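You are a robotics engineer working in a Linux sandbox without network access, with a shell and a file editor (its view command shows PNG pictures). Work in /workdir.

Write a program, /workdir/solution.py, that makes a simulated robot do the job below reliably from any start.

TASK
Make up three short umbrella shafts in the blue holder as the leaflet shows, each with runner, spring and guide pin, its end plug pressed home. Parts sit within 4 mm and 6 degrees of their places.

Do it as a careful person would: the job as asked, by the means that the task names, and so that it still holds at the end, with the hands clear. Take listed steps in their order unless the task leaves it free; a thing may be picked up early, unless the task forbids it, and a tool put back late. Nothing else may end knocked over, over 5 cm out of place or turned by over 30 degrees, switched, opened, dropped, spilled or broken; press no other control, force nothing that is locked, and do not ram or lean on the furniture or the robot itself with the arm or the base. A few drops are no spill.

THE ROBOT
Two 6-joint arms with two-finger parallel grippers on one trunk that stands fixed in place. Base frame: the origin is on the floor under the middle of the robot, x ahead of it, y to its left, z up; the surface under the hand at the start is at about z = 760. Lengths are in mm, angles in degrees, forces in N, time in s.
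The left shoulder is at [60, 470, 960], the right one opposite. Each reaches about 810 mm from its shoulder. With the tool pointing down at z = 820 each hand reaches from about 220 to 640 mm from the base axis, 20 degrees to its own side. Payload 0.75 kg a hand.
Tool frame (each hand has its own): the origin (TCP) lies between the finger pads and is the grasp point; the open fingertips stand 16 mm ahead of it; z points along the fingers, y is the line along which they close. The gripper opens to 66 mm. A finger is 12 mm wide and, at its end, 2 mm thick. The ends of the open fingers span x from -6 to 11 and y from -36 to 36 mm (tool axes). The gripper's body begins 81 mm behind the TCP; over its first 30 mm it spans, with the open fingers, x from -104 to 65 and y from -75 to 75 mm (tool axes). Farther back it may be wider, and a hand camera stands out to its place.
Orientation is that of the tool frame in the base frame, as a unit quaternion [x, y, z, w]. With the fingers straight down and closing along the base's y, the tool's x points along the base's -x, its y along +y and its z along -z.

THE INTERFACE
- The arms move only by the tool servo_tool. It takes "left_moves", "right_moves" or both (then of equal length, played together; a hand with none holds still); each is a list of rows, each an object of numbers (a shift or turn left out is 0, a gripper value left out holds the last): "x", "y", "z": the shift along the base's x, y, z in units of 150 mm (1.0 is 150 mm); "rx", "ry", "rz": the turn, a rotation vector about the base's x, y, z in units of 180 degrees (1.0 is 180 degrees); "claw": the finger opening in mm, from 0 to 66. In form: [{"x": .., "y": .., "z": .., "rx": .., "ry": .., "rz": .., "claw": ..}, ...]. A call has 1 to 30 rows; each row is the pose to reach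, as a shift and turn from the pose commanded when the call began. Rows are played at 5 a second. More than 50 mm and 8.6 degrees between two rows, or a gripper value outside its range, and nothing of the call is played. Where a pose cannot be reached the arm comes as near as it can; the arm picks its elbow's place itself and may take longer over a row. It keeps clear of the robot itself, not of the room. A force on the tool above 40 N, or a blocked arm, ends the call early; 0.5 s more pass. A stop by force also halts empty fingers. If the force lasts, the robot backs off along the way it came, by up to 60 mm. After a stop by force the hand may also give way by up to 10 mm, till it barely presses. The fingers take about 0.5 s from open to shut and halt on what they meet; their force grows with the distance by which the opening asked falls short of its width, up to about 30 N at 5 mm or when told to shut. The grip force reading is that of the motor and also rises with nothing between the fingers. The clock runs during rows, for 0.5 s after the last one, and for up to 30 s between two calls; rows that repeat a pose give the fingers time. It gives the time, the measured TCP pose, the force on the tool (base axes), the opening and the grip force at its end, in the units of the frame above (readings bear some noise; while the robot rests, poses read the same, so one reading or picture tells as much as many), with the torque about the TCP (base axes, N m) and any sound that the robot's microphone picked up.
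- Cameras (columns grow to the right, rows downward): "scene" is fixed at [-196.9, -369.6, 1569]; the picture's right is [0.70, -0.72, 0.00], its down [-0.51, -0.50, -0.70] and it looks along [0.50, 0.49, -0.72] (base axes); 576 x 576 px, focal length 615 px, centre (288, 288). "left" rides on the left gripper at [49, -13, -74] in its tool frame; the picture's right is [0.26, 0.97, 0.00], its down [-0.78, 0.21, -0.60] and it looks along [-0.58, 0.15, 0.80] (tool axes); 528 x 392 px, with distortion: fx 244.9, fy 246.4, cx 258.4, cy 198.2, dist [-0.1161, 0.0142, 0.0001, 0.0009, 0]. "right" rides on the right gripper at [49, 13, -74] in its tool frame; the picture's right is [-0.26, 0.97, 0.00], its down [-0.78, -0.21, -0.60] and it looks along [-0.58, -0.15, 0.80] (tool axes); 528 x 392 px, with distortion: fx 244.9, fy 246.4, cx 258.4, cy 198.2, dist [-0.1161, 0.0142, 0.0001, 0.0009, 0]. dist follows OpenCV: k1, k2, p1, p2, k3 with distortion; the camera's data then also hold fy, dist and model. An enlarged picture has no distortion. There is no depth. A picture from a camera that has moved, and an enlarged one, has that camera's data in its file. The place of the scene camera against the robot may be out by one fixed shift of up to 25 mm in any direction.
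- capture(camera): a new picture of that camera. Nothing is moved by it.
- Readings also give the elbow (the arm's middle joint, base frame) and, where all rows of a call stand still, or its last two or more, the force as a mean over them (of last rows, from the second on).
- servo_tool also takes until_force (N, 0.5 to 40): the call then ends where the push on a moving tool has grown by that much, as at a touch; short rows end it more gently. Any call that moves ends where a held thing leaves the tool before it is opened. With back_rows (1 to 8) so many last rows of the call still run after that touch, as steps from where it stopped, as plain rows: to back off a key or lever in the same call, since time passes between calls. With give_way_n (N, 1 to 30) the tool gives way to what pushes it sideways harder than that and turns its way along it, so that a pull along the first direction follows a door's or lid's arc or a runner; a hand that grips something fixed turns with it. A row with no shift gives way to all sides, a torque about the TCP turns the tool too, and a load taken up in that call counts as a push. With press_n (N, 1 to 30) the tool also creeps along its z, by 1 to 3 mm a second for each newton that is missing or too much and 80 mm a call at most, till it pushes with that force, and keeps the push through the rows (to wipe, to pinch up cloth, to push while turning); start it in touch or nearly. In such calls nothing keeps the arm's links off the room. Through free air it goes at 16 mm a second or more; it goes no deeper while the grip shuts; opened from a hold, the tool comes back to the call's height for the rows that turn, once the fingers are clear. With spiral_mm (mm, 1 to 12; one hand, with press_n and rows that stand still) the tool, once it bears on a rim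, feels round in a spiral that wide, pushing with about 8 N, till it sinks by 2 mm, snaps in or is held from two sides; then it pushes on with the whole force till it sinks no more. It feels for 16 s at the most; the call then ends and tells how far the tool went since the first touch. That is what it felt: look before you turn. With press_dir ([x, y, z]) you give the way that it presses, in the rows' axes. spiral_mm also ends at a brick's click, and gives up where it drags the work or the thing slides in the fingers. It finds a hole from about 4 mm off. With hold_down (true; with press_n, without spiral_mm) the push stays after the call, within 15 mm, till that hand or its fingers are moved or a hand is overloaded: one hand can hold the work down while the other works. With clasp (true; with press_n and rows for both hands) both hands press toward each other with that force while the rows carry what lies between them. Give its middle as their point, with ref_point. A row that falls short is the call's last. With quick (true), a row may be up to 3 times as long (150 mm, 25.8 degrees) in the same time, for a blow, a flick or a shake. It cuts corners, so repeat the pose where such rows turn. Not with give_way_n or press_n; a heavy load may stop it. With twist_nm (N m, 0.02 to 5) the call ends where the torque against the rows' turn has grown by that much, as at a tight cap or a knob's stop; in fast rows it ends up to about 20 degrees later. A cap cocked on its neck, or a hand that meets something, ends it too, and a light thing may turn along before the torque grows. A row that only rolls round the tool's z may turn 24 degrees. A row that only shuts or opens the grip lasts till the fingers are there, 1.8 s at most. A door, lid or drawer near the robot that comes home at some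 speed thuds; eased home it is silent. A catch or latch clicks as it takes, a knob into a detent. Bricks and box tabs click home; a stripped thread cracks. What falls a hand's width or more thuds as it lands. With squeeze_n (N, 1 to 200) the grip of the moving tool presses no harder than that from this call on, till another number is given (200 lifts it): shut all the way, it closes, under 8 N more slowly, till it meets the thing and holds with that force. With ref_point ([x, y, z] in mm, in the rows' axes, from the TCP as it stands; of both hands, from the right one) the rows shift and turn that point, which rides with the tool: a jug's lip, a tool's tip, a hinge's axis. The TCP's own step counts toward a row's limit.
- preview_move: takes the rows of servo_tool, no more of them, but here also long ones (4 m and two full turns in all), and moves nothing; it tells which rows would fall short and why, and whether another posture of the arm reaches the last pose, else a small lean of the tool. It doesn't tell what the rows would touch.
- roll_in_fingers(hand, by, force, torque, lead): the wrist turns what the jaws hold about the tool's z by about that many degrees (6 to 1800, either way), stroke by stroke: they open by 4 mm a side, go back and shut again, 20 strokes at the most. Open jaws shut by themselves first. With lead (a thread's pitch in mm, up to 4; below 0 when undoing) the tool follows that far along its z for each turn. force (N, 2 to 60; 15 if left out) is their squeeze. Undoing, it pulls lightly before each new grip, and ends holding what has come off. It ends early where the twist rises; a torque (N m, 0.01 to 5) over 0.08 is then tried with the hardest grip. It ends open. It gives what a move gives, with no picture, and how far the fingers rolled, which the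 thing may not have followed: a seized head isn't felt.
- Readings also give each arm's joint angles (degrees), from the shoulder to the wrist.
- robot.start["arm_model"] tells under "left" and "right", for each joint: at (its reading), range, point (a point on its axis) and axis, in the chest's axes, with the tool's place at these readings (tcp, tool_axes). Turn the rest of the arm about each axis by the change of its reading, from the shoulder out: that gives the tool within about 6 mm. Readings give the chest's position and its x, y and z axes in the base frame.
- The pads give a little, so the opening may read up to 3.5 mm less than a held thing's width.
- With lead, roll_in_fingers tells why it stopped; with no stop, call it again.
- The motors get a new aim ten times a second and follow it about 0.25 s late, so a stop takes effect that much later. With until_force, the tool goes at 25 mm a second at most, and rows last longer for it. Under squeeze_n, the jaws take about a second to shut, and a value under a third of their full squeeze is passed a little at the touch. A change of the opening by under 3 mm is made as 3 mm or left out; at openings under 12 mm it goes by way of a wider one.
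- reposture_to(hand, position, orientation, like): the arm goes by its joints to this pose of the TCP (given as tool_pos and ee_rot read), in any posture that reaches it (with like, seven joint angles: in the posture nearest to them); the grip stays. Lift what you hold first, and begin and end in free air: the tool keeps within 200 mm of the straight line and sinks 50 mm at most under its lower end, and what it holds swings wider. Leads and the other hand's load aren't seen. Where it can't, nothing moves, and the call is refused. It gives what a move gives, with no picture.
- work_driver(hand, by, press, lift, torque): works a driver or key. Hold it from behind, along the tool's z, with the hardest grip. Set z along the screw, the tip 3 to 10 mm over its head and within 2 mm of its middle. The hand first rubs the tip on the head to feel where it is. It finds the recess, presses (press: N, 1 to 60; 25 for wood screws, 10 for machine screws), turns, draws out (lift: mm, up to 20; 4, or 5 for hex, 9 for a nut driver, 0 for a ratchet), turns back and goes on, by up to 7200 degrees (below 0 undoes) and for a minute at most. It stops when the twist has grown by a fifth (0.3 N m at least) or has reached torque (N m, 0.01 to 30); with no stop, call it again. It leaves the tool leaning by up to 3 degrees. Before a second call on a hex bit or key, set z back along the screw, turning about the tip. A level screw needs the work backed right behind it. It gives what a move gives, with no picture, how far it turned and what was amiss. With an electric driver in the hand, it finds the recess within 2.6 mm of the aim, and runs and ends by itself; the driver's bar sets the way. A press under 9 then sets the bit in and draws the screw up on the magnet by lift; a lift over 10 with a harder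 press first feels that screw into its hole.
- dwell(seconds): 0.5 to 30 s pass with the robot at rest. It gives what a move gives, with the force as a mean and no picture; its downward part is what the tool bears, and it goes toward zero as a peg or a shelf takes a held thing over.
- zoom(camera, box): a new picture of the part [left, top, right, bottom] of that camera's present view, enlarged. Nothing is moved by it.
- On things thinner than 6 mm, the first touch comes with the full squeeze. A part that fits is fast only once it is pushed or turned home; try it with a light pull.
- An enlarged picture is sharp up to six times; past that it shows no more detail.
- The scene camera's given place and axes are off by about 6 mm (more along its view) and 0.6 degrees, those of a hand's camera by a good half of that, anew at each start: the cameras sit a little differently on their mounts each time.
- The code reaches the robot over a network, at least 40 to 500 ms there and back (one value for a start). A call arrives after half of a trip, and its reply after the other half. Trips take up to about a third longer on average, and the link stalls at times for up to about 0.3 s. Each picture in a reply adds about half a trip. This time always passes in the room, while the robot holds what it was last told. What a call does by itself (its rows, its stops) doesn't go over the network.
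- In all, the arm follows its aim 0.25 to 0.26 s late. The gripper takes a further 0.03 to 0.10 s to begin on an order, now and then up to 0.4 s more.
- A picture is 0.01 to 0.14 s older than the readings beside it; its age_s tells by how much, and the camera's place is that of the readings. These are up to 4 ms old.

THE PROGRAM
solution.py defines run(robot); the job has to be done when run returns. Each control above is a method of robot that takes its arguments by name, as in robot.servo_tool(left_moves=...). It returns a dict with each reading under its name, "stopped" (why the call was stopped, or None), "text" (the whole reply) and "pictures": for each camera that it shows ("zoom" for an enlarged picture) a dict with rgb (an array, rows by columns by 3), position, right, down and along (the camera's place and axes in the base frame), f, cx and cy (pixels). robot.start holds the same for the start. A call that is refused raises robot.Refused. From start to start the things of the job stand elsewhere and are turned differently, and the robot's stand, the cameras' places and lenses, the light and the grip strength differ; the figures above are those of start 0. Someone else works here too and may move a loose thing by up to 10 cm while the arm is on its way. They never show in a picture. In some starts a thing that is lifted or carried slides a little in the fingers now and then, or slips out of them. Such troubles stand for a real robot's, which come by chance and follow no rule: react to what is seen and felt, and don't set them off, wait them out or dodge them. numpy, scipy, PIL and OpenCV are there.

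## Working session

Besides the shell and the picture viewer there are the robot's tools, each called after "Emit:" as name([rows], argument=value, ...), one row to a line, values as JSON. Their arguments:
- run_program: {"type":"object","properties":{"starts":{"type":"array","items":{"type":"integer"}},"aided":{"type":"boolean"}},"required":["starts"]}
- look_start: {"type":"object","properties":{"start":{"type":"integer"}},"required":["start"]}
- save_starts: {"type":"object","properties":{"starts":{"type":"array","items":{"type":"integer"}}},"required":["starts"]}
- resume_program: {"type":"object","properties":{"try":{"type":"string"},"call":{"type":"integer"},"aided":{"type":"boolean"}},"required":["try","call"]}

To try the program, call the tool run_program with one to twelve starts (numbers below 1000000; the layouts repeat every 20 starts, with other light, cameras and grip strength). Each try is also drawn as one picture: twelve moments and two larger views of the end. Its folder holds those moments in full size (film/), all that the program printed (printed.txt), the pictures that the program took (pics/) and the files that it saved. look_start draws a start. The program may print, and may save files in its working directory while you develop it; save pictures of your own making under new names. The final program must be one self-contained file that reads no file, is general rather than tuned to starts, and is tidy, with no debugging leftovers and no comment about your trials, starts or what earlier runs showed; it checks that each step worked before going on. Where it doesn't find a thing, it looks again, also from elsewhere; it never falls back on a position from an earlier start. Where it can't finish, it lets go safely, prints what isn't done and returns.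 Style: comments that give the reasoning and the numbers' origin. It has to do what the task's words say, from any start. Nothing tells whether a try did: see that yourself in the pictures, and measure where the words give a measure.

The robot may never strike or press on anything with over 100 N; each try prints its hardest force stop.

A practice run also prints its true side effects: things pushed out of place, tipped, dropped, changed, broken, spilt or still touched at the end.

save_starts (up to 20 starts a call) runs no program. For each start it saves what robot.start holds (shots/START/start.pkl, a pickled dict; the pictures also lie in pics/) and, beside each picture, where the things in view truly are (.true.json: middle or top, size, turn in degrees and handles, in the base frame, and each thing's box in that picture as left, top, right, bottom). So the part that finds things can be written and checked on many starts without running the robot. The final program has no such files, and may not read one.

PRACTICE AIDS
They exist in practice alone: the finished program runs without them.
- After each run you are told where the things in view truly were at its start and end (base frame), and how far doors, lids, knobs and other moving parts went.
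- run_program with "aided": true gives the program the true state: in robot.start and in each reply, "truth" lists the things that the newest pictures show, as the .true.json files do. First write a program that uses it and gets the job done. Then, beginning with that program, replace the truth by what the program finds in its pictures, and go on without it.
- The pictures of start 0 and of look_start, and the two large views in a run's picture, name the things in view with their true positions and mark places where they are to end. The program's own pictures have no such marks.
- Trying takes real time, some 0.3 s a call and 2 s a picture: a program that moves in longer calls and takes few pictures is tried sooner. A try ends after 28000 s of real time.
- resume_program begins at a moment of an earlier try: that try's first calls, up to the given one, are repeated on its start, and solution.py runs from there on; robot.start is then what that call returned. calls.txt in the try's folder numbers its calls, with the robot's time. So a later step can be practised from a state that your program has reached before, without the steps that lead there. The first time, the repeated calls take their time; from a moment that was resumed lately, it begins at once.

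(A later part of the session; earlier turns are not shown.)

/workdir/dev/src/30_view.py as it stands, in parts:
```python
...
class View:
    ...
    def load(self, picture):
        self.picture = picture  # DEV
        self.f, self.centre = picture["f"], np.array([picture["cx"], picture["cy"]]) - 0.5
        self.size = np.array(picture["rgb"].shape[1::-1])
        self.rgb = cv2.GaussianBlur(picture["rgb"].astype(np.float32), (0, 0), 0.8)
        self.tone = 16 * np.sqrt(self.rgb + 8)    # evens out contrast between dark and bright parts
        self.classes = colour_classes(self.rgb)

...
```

View /tmp/a.png

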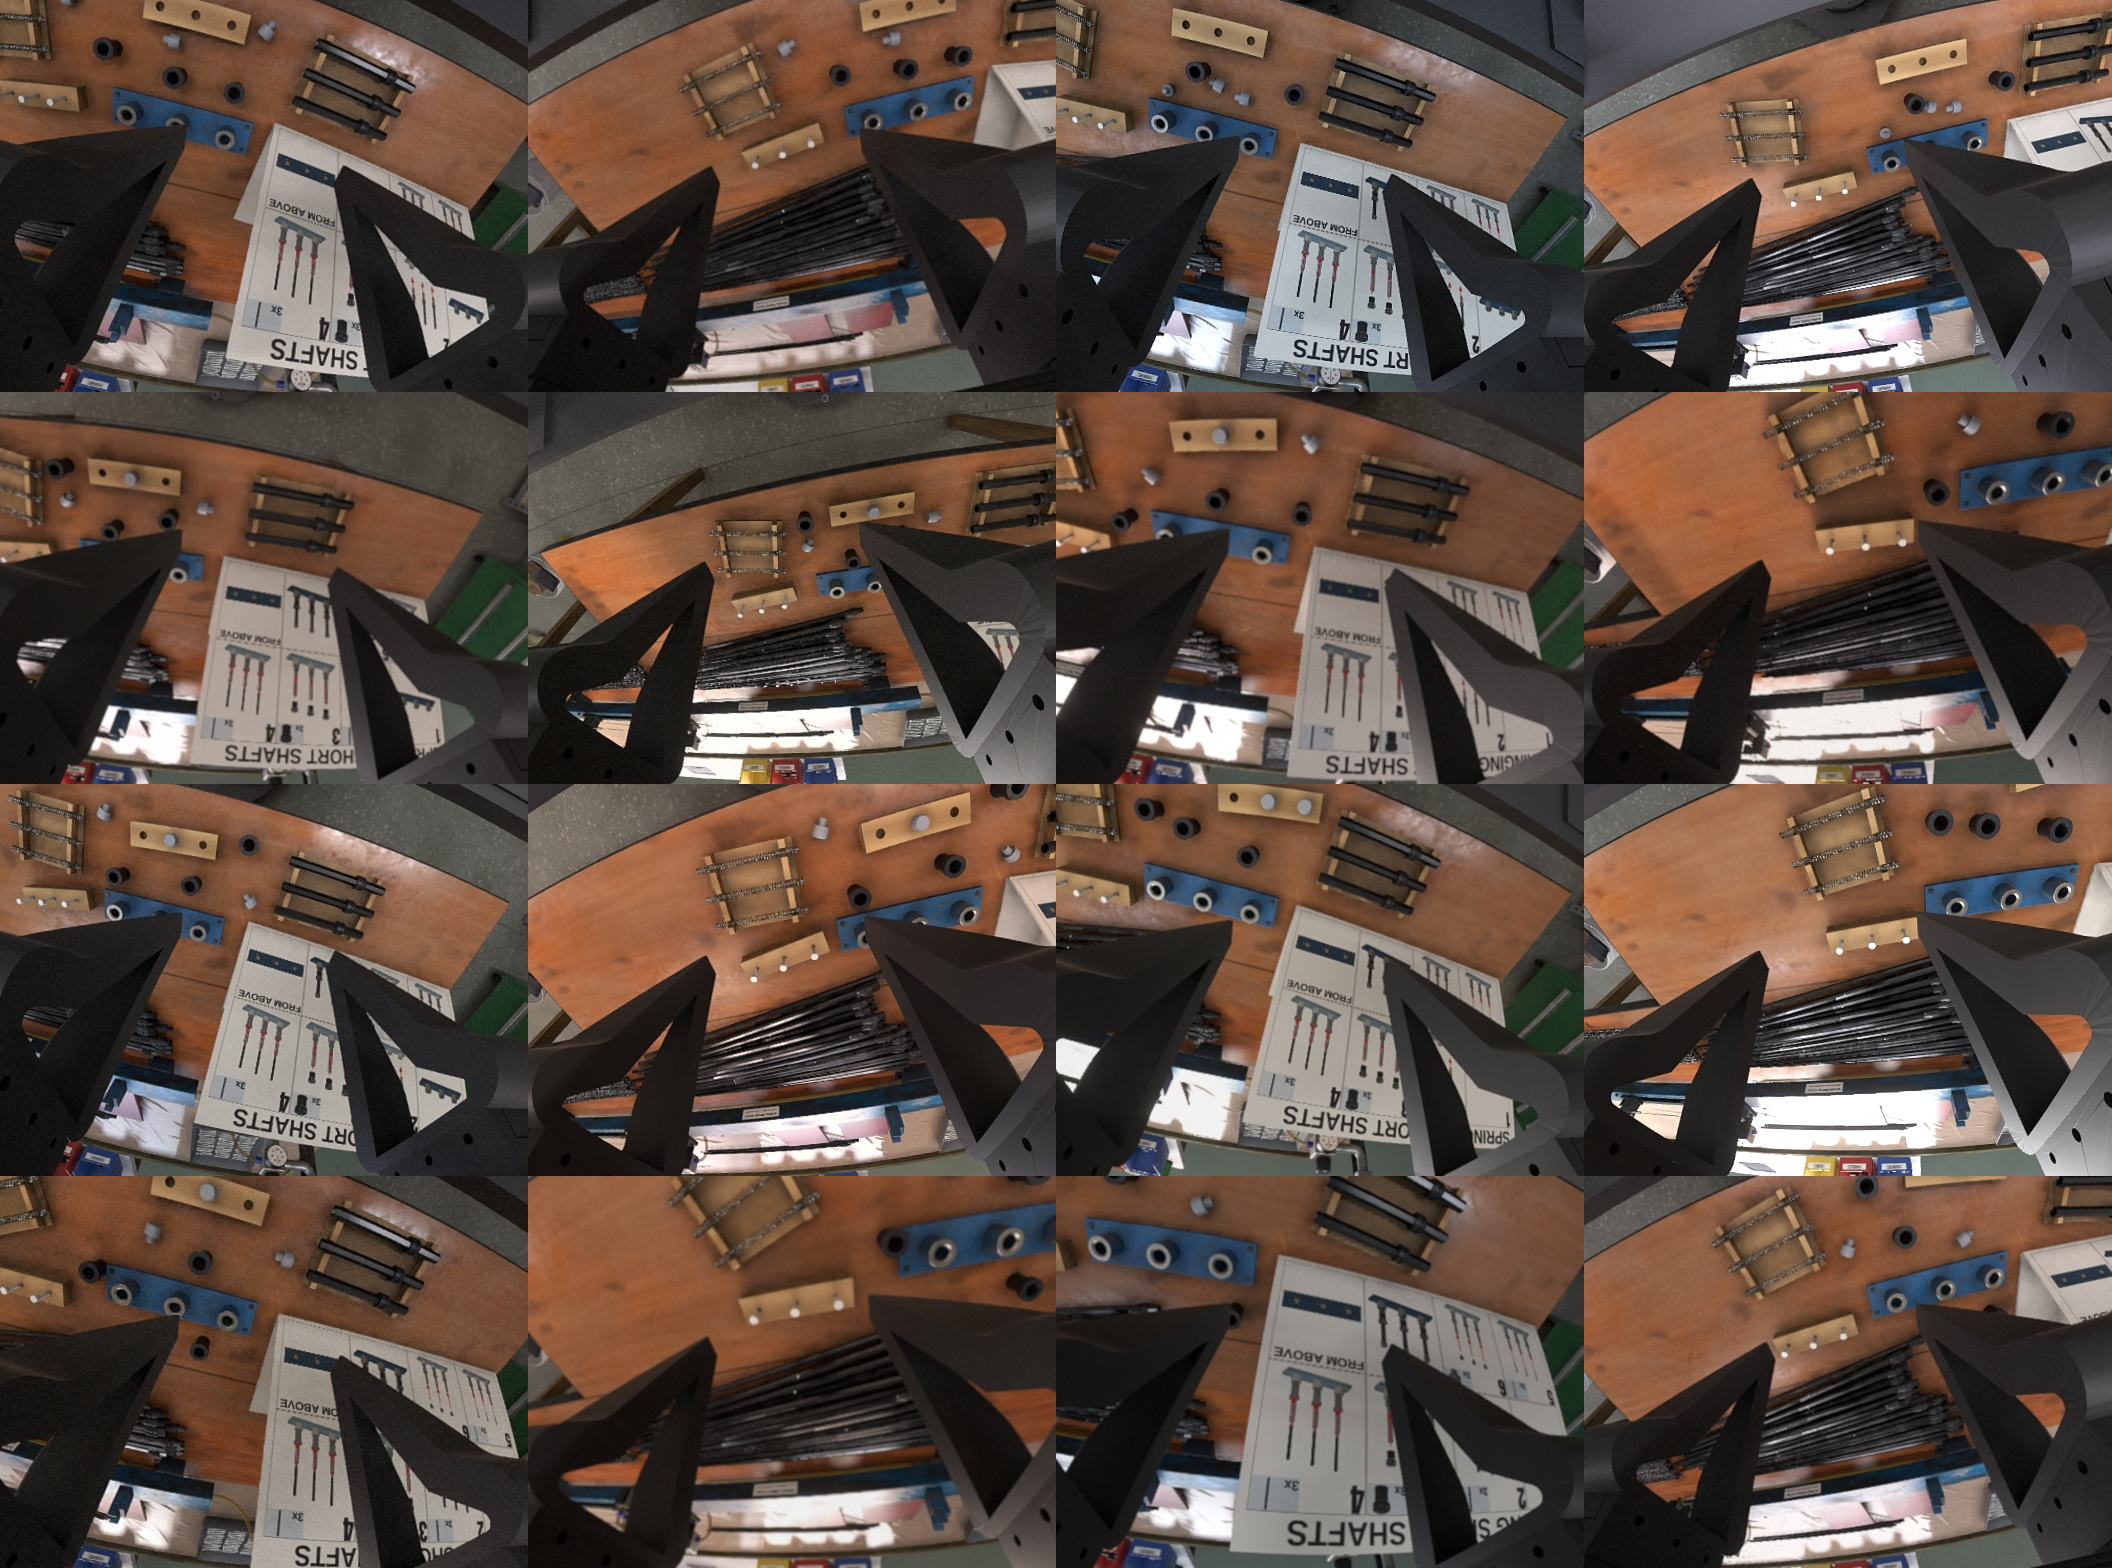

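```bash
cd /workdir; python3 - <<'E'
import json,glob
for s in range(20):
    th={}
    for c in ('scene','left','right'):
        d=json.load(open(f'shots/{s}/pics/000_{c}.true.json'))
        for t in d['things']: th[(t['name'],tuple(t['centre']))]=t
    out=[]
    for k in sorted(th):
        t=th[k]; n=t['name']
        out.append(f"{n.split()[-1][:3] if 'block' not in n and 'rest' not in n else n}({t['centre'][0]:.0f},{t['centre'][1]:.0f}"+(f",{t['centre'][2]:.0f},y{t['yaw']:.0f},t{t['tilt']})" if 'plug' in n or 'rest' in n or 'block' in n else ")"))
    print(s,' '.join(out))
E
cat dev/base0.py | head -120
```

```text
0 plu(264,119,769,y133,t90) plu(282,-138,769,y-179,t90) plu(308,3,769,y-171,t90) sha(266,257) sha(303,254) sha(340,252) spr(283,-237) spr(320,-233) spr(357,-230) pin(411,-139) pin(416,-183) pin(420,-228) run(334,-77) run(348,98) run(349,17) wooden plug block(272,30,768,y-90,t0)
1 plu(341,34,769,y-16,t90) plu(351,74,769,y-6,t90) plu(366,-40,771,y151,t180) sha(269,266) sha(306,266) sha(343,265) spr(279,-217) spr(315,-226) spr(351,-234) pin(429,-216) pin(429,-171) pin(429,-126) run(323,149) run(327,9) run(470,56) wooden shaft rest(306,266,771,y-91,t0)
2 plu(372,-20,778,y-90,t0) plu(404,83,769,y176,t90) plu(418,-128,769,y-164,t90) sha(357,220) sha(394,221) sha(431,221) spr(370,-222) spr(407,-230) spr(443,-237) pin(511,-190) pin(514,-234) pin(518,-279) run(371,-126) run(425,31) run(455,-57) wooden shaft rest(394,221,771,y-89,t0)
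3 plu(258,37,769,y146,t90) plu(269,-67,778,y-80,t0) plu(334,-167,769,y167,t90) sha(266,180) sha(303,183) sha(340,185) spr(286,-328) spr(322,-323) spr(359,-318) pin(435,-351) pin(439,-306) pin(444,-262) run(345,45) run(349,-69) run(402,-211) wooden spring rest(322,-323,771,y-82,t0)
4 plu(318,-22,769,y-130,t90) plu(337,88,778,y-86,t0) plu(396,217,769,y-46,t90) sha(322,335) sha(359,335) sha(396,334) spr(327,-117) spr(364,-120) spr(401,-123) pin(459,-65) pin(465,-109) pin(472,-154) run(317,199) run(393,127) run(406,7) wooden spring rest(364,-120,771,y-95,t0)
5 plu(240,-42,769,y173,t90) plu(258,140,778,y-81,t0) plu(265,95,778,y-81,t0) sha(263,260) sha(300,259) sha(337,257) spr(280,-177) spr(316,-174) spr(353,-171) pin(437,-200) pin(437,-155) pin(437,-110) run(310,-57) run(321,-4) run(336,83) wooden spring rest(316,-174,771,y-85,t0)
6 plu(276,46,778,y-91,t0) plu(321,149,769,y-180,t90) plu(335,-16,769,y71,t90) sha(256,258) sha(293,257) sha(330,256) spr(284,-233) spr(319,-221) spr(355,-210) pin(433,-241) pin(435,-196) pin(437,-151) run(351,52) run(395,-86) run(470,70) wooden guide block(436,-196,772,y-93,t0)
7 plu(269,65,778,y-97,t0) plu(329,-86,769,y64,t90) plu(355,71,769,y-152,t90) sha(281,279) sha(317,274) sha(354,268) spr(261,-191) spr(298,-186) spr(335,-180) pin(432,-124) pin(433,-169) pin(435,-214) run(266,-50) run(333,-15) run(478,113) wooden shaft rest(317,274,771,y-98,t0)
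8 plu(261,66,778,y-93,t0) plu(340,-81,769,y178,t90) plu(350,185,769,y15,t90) sha(269,296) sha(306,296) sha(343,295) spr(253,-203) spr(290,-202) spr(327,-201) pin(408,-231) pin(417,-187) pin(426,-143) run(333,-23) run(336,33) run(342,80) wooden plug block(261,66,768,y-93,t0)
9 plu(294,-68,769,y-146,t90) plu(315,137,769,y-165,t90) plu(322,30,778,y-90,t0) sha(332,278) sha(369,278) sha(406,279) spr(327,-205) spr(362,-193) spr(397,-180) pin(464,-257) pin(467,-212) pin(469,-167) run(383,-26) run(389,59) run(404,135) wooden spring rest(362,-193,771,y-70,t0)
10 plu(305,78,778,y-90,t0) plu(344,-43,769,y161,t90) plu(452,32,777,y-153,t90) sha(299,264) sha(336,267) sha(373,269) spr(307,-141) spr(343,-139) spr(380,-136) pin(445,-179) pin(445,-134) pin(446,-89) run(370,114) run(378,28) run(535,145) wooden spring rest(343,-139,771,y-86,t0)
11 plu(337,7,769,y107,t90) plu(339,156,769,y-103,t90) plu(400,180,778,y-88,t0) sha(332,341) sha(369,345) sha(405,348) spr(311,-108) spr(348,-107) spr(385,-106) pin(449,-93) pin(454,-138) pin(458,-183) run(341,57) run(458,-37) run(501,171) wooden plug block(400,180,768,y-88,t0)
12 plu(300,-168,769,y-94,t90) plu(318,-61,769,y-137,t90) plu(414,59,769,y93,t90) sha(266,170) sha(303,169) sha(340,168) spr(286,-259) spr(323,-259) spr(360,-259) pin(407,-258) pin(408,-303) pin(409,-348) run(235,30) run(341,45) run(351,-113) wooden guide block(409,-303,772,y-89,t0)
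13 plu(328,133,778,y-80,t0) plu(340,234,769,y-142,t90) plu(390,17,769,y-52,t90) sha(312,348) sha(348,354) sha(384,361) spr(323,-76) spr(360,-81) spr(396,-86) pin(453,-17) pin(459,-61) pin(466,-106) run(330,29) run(391,237) run(396,125) wooden spring rest(360,-81,771,y-98,t0)
14 plu(312,70,778,y-93,t0) plu(315,167,769,y-171,t90) plu(319,-42,769,y-144,t90) sha(323,292) sha(360,297) sha(397,301) spr(306,-167) spr(343,-167) spr(380,-167) pin(469,-157) pin(477,-113) pin(485,-69) run(369,38) run(387,100) run(392,168) wooden spring rest(343,-167,771,y-90,t0)
15 plu(306,33,769,y144,t90) plu(315,-186,769,y-178,t90) plu(322,-70,778,y-90,t0) sha(312,198) sha(349,194) sha(386,190) spr(307,-291) spr(344,-296) spr(381,-300) pin(466,-246) pin(468,-291) pin(469,-336) run(386,-95) run(390,-156) run(393,47) wooden shaft rest(349,194,771,y-96,t0)
16 plu(249,20,778,y-93,t0) plu(251,65,778,y-93,t0) plu(253,110,778,y-93,t0) sha(256,293) sha(293,291) sha(330,288) spr(276,-140) spr(312,-148) spr(348,-156) pin(424,-181) pin(428,-136) pin(432,-91) run(307,138) run(313,3) run(370,-41) wooden spring rest(312,-148,771,y-103,t0)
17 plu(279,67,778,y-100,t0) plu(317,110,769,y-168,t90) plu(341,44,769,y-87,t90) sha(269,231) sha(305,239) sha(341,246) spr(281,-184) spr(318,-184) spr(355,-184) pin(418,-134) pin(423,-179) pin(429,-224) run(337,-5) run(337,90) run(369,-79) wooden guide block(424,-179,772,y-83,t0)
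18 plu(329,38,778,y-88,t0) plu(337,205,769,y140,t90) plu(391,-57,769,y-173,t90) sha(312,327) sha(349,327) sha(386,327) spr(328,-162) spr(365,-165) spr(402,-167) pin(477,-81) pin(480,-126) pin(483,-171) run(380,27) run(384,148) run(388,197) wooden spring rest(365,-165,771,y-94,t0)
19 plu(274,-26,778,y-102,t0) plu(357,-78,769,y-167,t90) plu(364,116,769,y169,t90) sha(247,199) sha(284,197) sha(321,196) spr(277,-186) spr(314,-183) spr(351,-180) pin(424,-130) pin(427,-175) pin(431,-219) run(316,88) run(337,30) run(340,-45) wooden shaft rest(284,197,771,y-92,t0)
import numpy as np, pickle, time
import cv2
from scipy.spatial.transform import Rotation as Rot
def unit(v):
    v=np.asarray(v,float); return v/np.linalg.norm(v)
def rv(v): return Rot.from_rotvec(v).as_matrix()
def lg(R): return Rot.from_matrix(R).as_rotvec()
def Rz(a): c,s=np.cos(a),np.sin(a); return np.array([[c,-s,0],[s,c,0],[0,0,1.]])
def Ry(a): c,s=np.cos(a),np.sin(a); return np.array([[c,0,s],[0,1.,0],[-s,0,c]])
def pose(R,p):
    T=np.eye(4); T[:3,:3]=R; T[:3,3]=p; return T
SH={'left':np.array([60,470,960.]),'right':np.array([60,-470,960.])}
UP,FO,HA,OFF=305.85,300.,199.7,np.radians(11.227)
LIM=np.radians([[-175,175],[-104,70],[2,178],[-175,175],[-105,126],[-175,175]])
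def fk(h,q):
    A=Rz(q[0]); e=SH[h]+A@Ry(q[1]+OFF)[:,2]*UP
    B=A@Ry(q[1]+q[2]); w=e+B[:,2]*FO
    R=B@Rz(q[3])@Ry(q[4])@Rz(q[5])
    return pose(R,w+R[:,2]*HA)
def ik(h,T,near=None):
    w=T[:3,3]-T[:3,2]*HA-SH[h]; d=np.linalg.norm(w)
    if d>UP+FO-2: return None
    yaw=np.arctan2(w[1],w[0]); a=np.arctan2(np.hypot(w[0],w[1]),w[2])
    b=np.arccos((UP**2+d*d-FO**2)/(2*UP*d)); c=np.arccos((FO**2+d*d-UP**2)/(2*FO*d))
    sh=a-b-OFF; el=a+c-sh
    M=(Rz(yaw)@Ry(sh+el)).T@T[:3,:3]
    out=[]
    for s in (1,-1):
        q=np.array([yaw,sh,el,np.arctan2(s*M[1,2],s*M[0,2]),s*np.arccos(np.clip(M[2,2],-1,1)),np.arctan2(s*M[2,1],-s*M[2,0])])
        if np.all(q>LIM[:,0]) and np.all(q<LIM[:,1]): out.append(q)
    if not out: return None
    if near is None: return min(out,key=lambda q:abs(q[3]))
    return min(out,key=lambda q:np.abs(q-near).sum())
def jac(h,q):
    T=fk(h,q); J=np.zeros((6,6))
    for i in range(6):
        d=np.zeros(6); d[i]=1e-5; U=fk(h,q+d)
        J[:3,i]=(U[:3,3]-T[:3,3])/1e-5; J[3:,i]=lg(U[:3,:3]@T[:3,:3].T)/1e-5
    return J
def rq(r,h):
    a=np.radians(r[h+'_joint angles']); s=-1 if h=='left' else 1
    return np.array([s*a[0],a[1],a[3],s*a[4],a[5],s*a[6]])
def rT(r,h): return pose(Rot.from_quat(r[h+'_ee_rot']).as_matrix(),r[h+'_tool_pos'])
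def camT(p): return pose(Rot.from_matrix(np.array([p['right'],p['down'],p['along']]).T).as_matrix(),p['position'])
def toolR(heading,down,spin):
    return Rz(np.radians(heading))@Ry(np.radians(90+down))@Rz(np.radians(spin))
class Bot:
    def __init__(s,robot):
        s.robot=robot; s.r=robot.start; s.log=[]
        s.cmd={h:rT(s.r,h) for h in SH}; s.q={h:ik(h,s.cmd[h],rq(s.r,h)) for h in SH}
        s.mount={h:np.linalg.inv(rT(s.r,h))@camT(s.r['pictures'][h]) for h in SH if h in s.r['pictures']}
        s.log.append(dict(kind='start',r=s.r))
    def rows(s,h,Ts,claw=None,tag='',**kw):
        for k in range(0,len(Ts),30):
            C=s.cmd[h]; rows=[]
            for T in Ts[k:k+30]:
                d=(T[:3,3]-C[:3,3])/150; w=lg(T[:3,:3]@C[:3,:3].T)/np.pi
                row=dict(zip(('x','y','z','rx','ry','rz'),map(float,[*d,*w])))
                if claw is not None: row['claw']=claw
                rows.append(row)
            s.r=s.robot.servo_tool(**{h+'_moves':rows},**kw); s.cmd[h]=T; s.q[h]=ik(h,T,rq(s.r,h))
            s.log.append(dict(kind='move',h=h,r=s.r,cmd=T,q=s.q[h],tag=tag))
            if s.r['stopped'] or 'reach' in s.r['text']: print('STOP',tag,s.r['text'])
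    def goq(s,h,q,claw=None,tag='',hold=1):
        q0=s.q[h]
        for n in range(1,200):
            Ts=[s.cmd[h]]+[fk(h,q0+(q-q0)*(.5-.5*np.cos(np.pi*k/n))) for k in range(1,n+1)]
            if all(np.linalg.norm(A[:3,3]-B[:3,3])<45 and np.linalg.norm(lg(A[:3,:3]@B[:3,:3].T))<np.radians(8) for A,B in zip(Ts,Ts[1:])): break
        s.rows(h,Ts[1:]+Ts[-1:]*hold,claw,tag)
    def go(s,h,T,claw=None,tag=''):
        q=ik(h,T,s.q[h])
        if q is None: print('no ik',tag); return False
        s.goq(h,q,claw,tag); return True
    def line(s,h,T,step=20,claw=None,tag='',hold=1,**kw):
        C=s.cmd[h]; d=T[:3,3]-C[:3,3]; w=lg(T[:3,:3]@C[:3,:3].T)
        n=int(max(np.linalg.norm(d)/step,np.degrees(np.linalg.norm(w))/6))+1
        Ts=[pose(rv(w*k/n)@C[:3,:3],C[:3,3]+d*k/n) for k in range(1,n+1)]
        s.rows(h,Ts+Ts[-1:]*hold,claw,tag,**kw)
    def pic(s,c,box=None,tag=''):
        r=s.robot.capture(camera=c) if box is None else s.robot.zoom(camera=c,box=[float(b) for b in box])
        p=r['pictures'][c if box is None else 'zoom']
        s.log.append(dict(kind='pic',c=c,p=p,r=s.r,tag=tag,truth=r.get('truth'),text=r['text']))
        return p
    def zoom_at(s,c,P,z,tag=''):
        p=s.log[0]['r']['pictures'][c]
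        T=camT(p) if c=='scene' else rT(s.r,c)@s.mount[c]
        v=T[:3,:3].T@(np.array(P)-T[:3,3]); v=v[:2]/v[2]
        if c!='scene': r2=v@v; v=v*(1+p['dist'][0]*r2+p['dist'][1]*r2*r2)
        H,W=p['rgb'].shape[:2]; w,hh=W/z,H/z
        u=np.clip(v[0]*p['f']+p['cx']-w/2,0,W-w); t=np.clip(v[1]*p['f']+p['cy']-hh/2,0,H-hh)
        return s.pic(c,[u,t,u+w,t+hh],tag)
    def save(s): pickle.dump(s.log,open('log.pkl','wb'))
```

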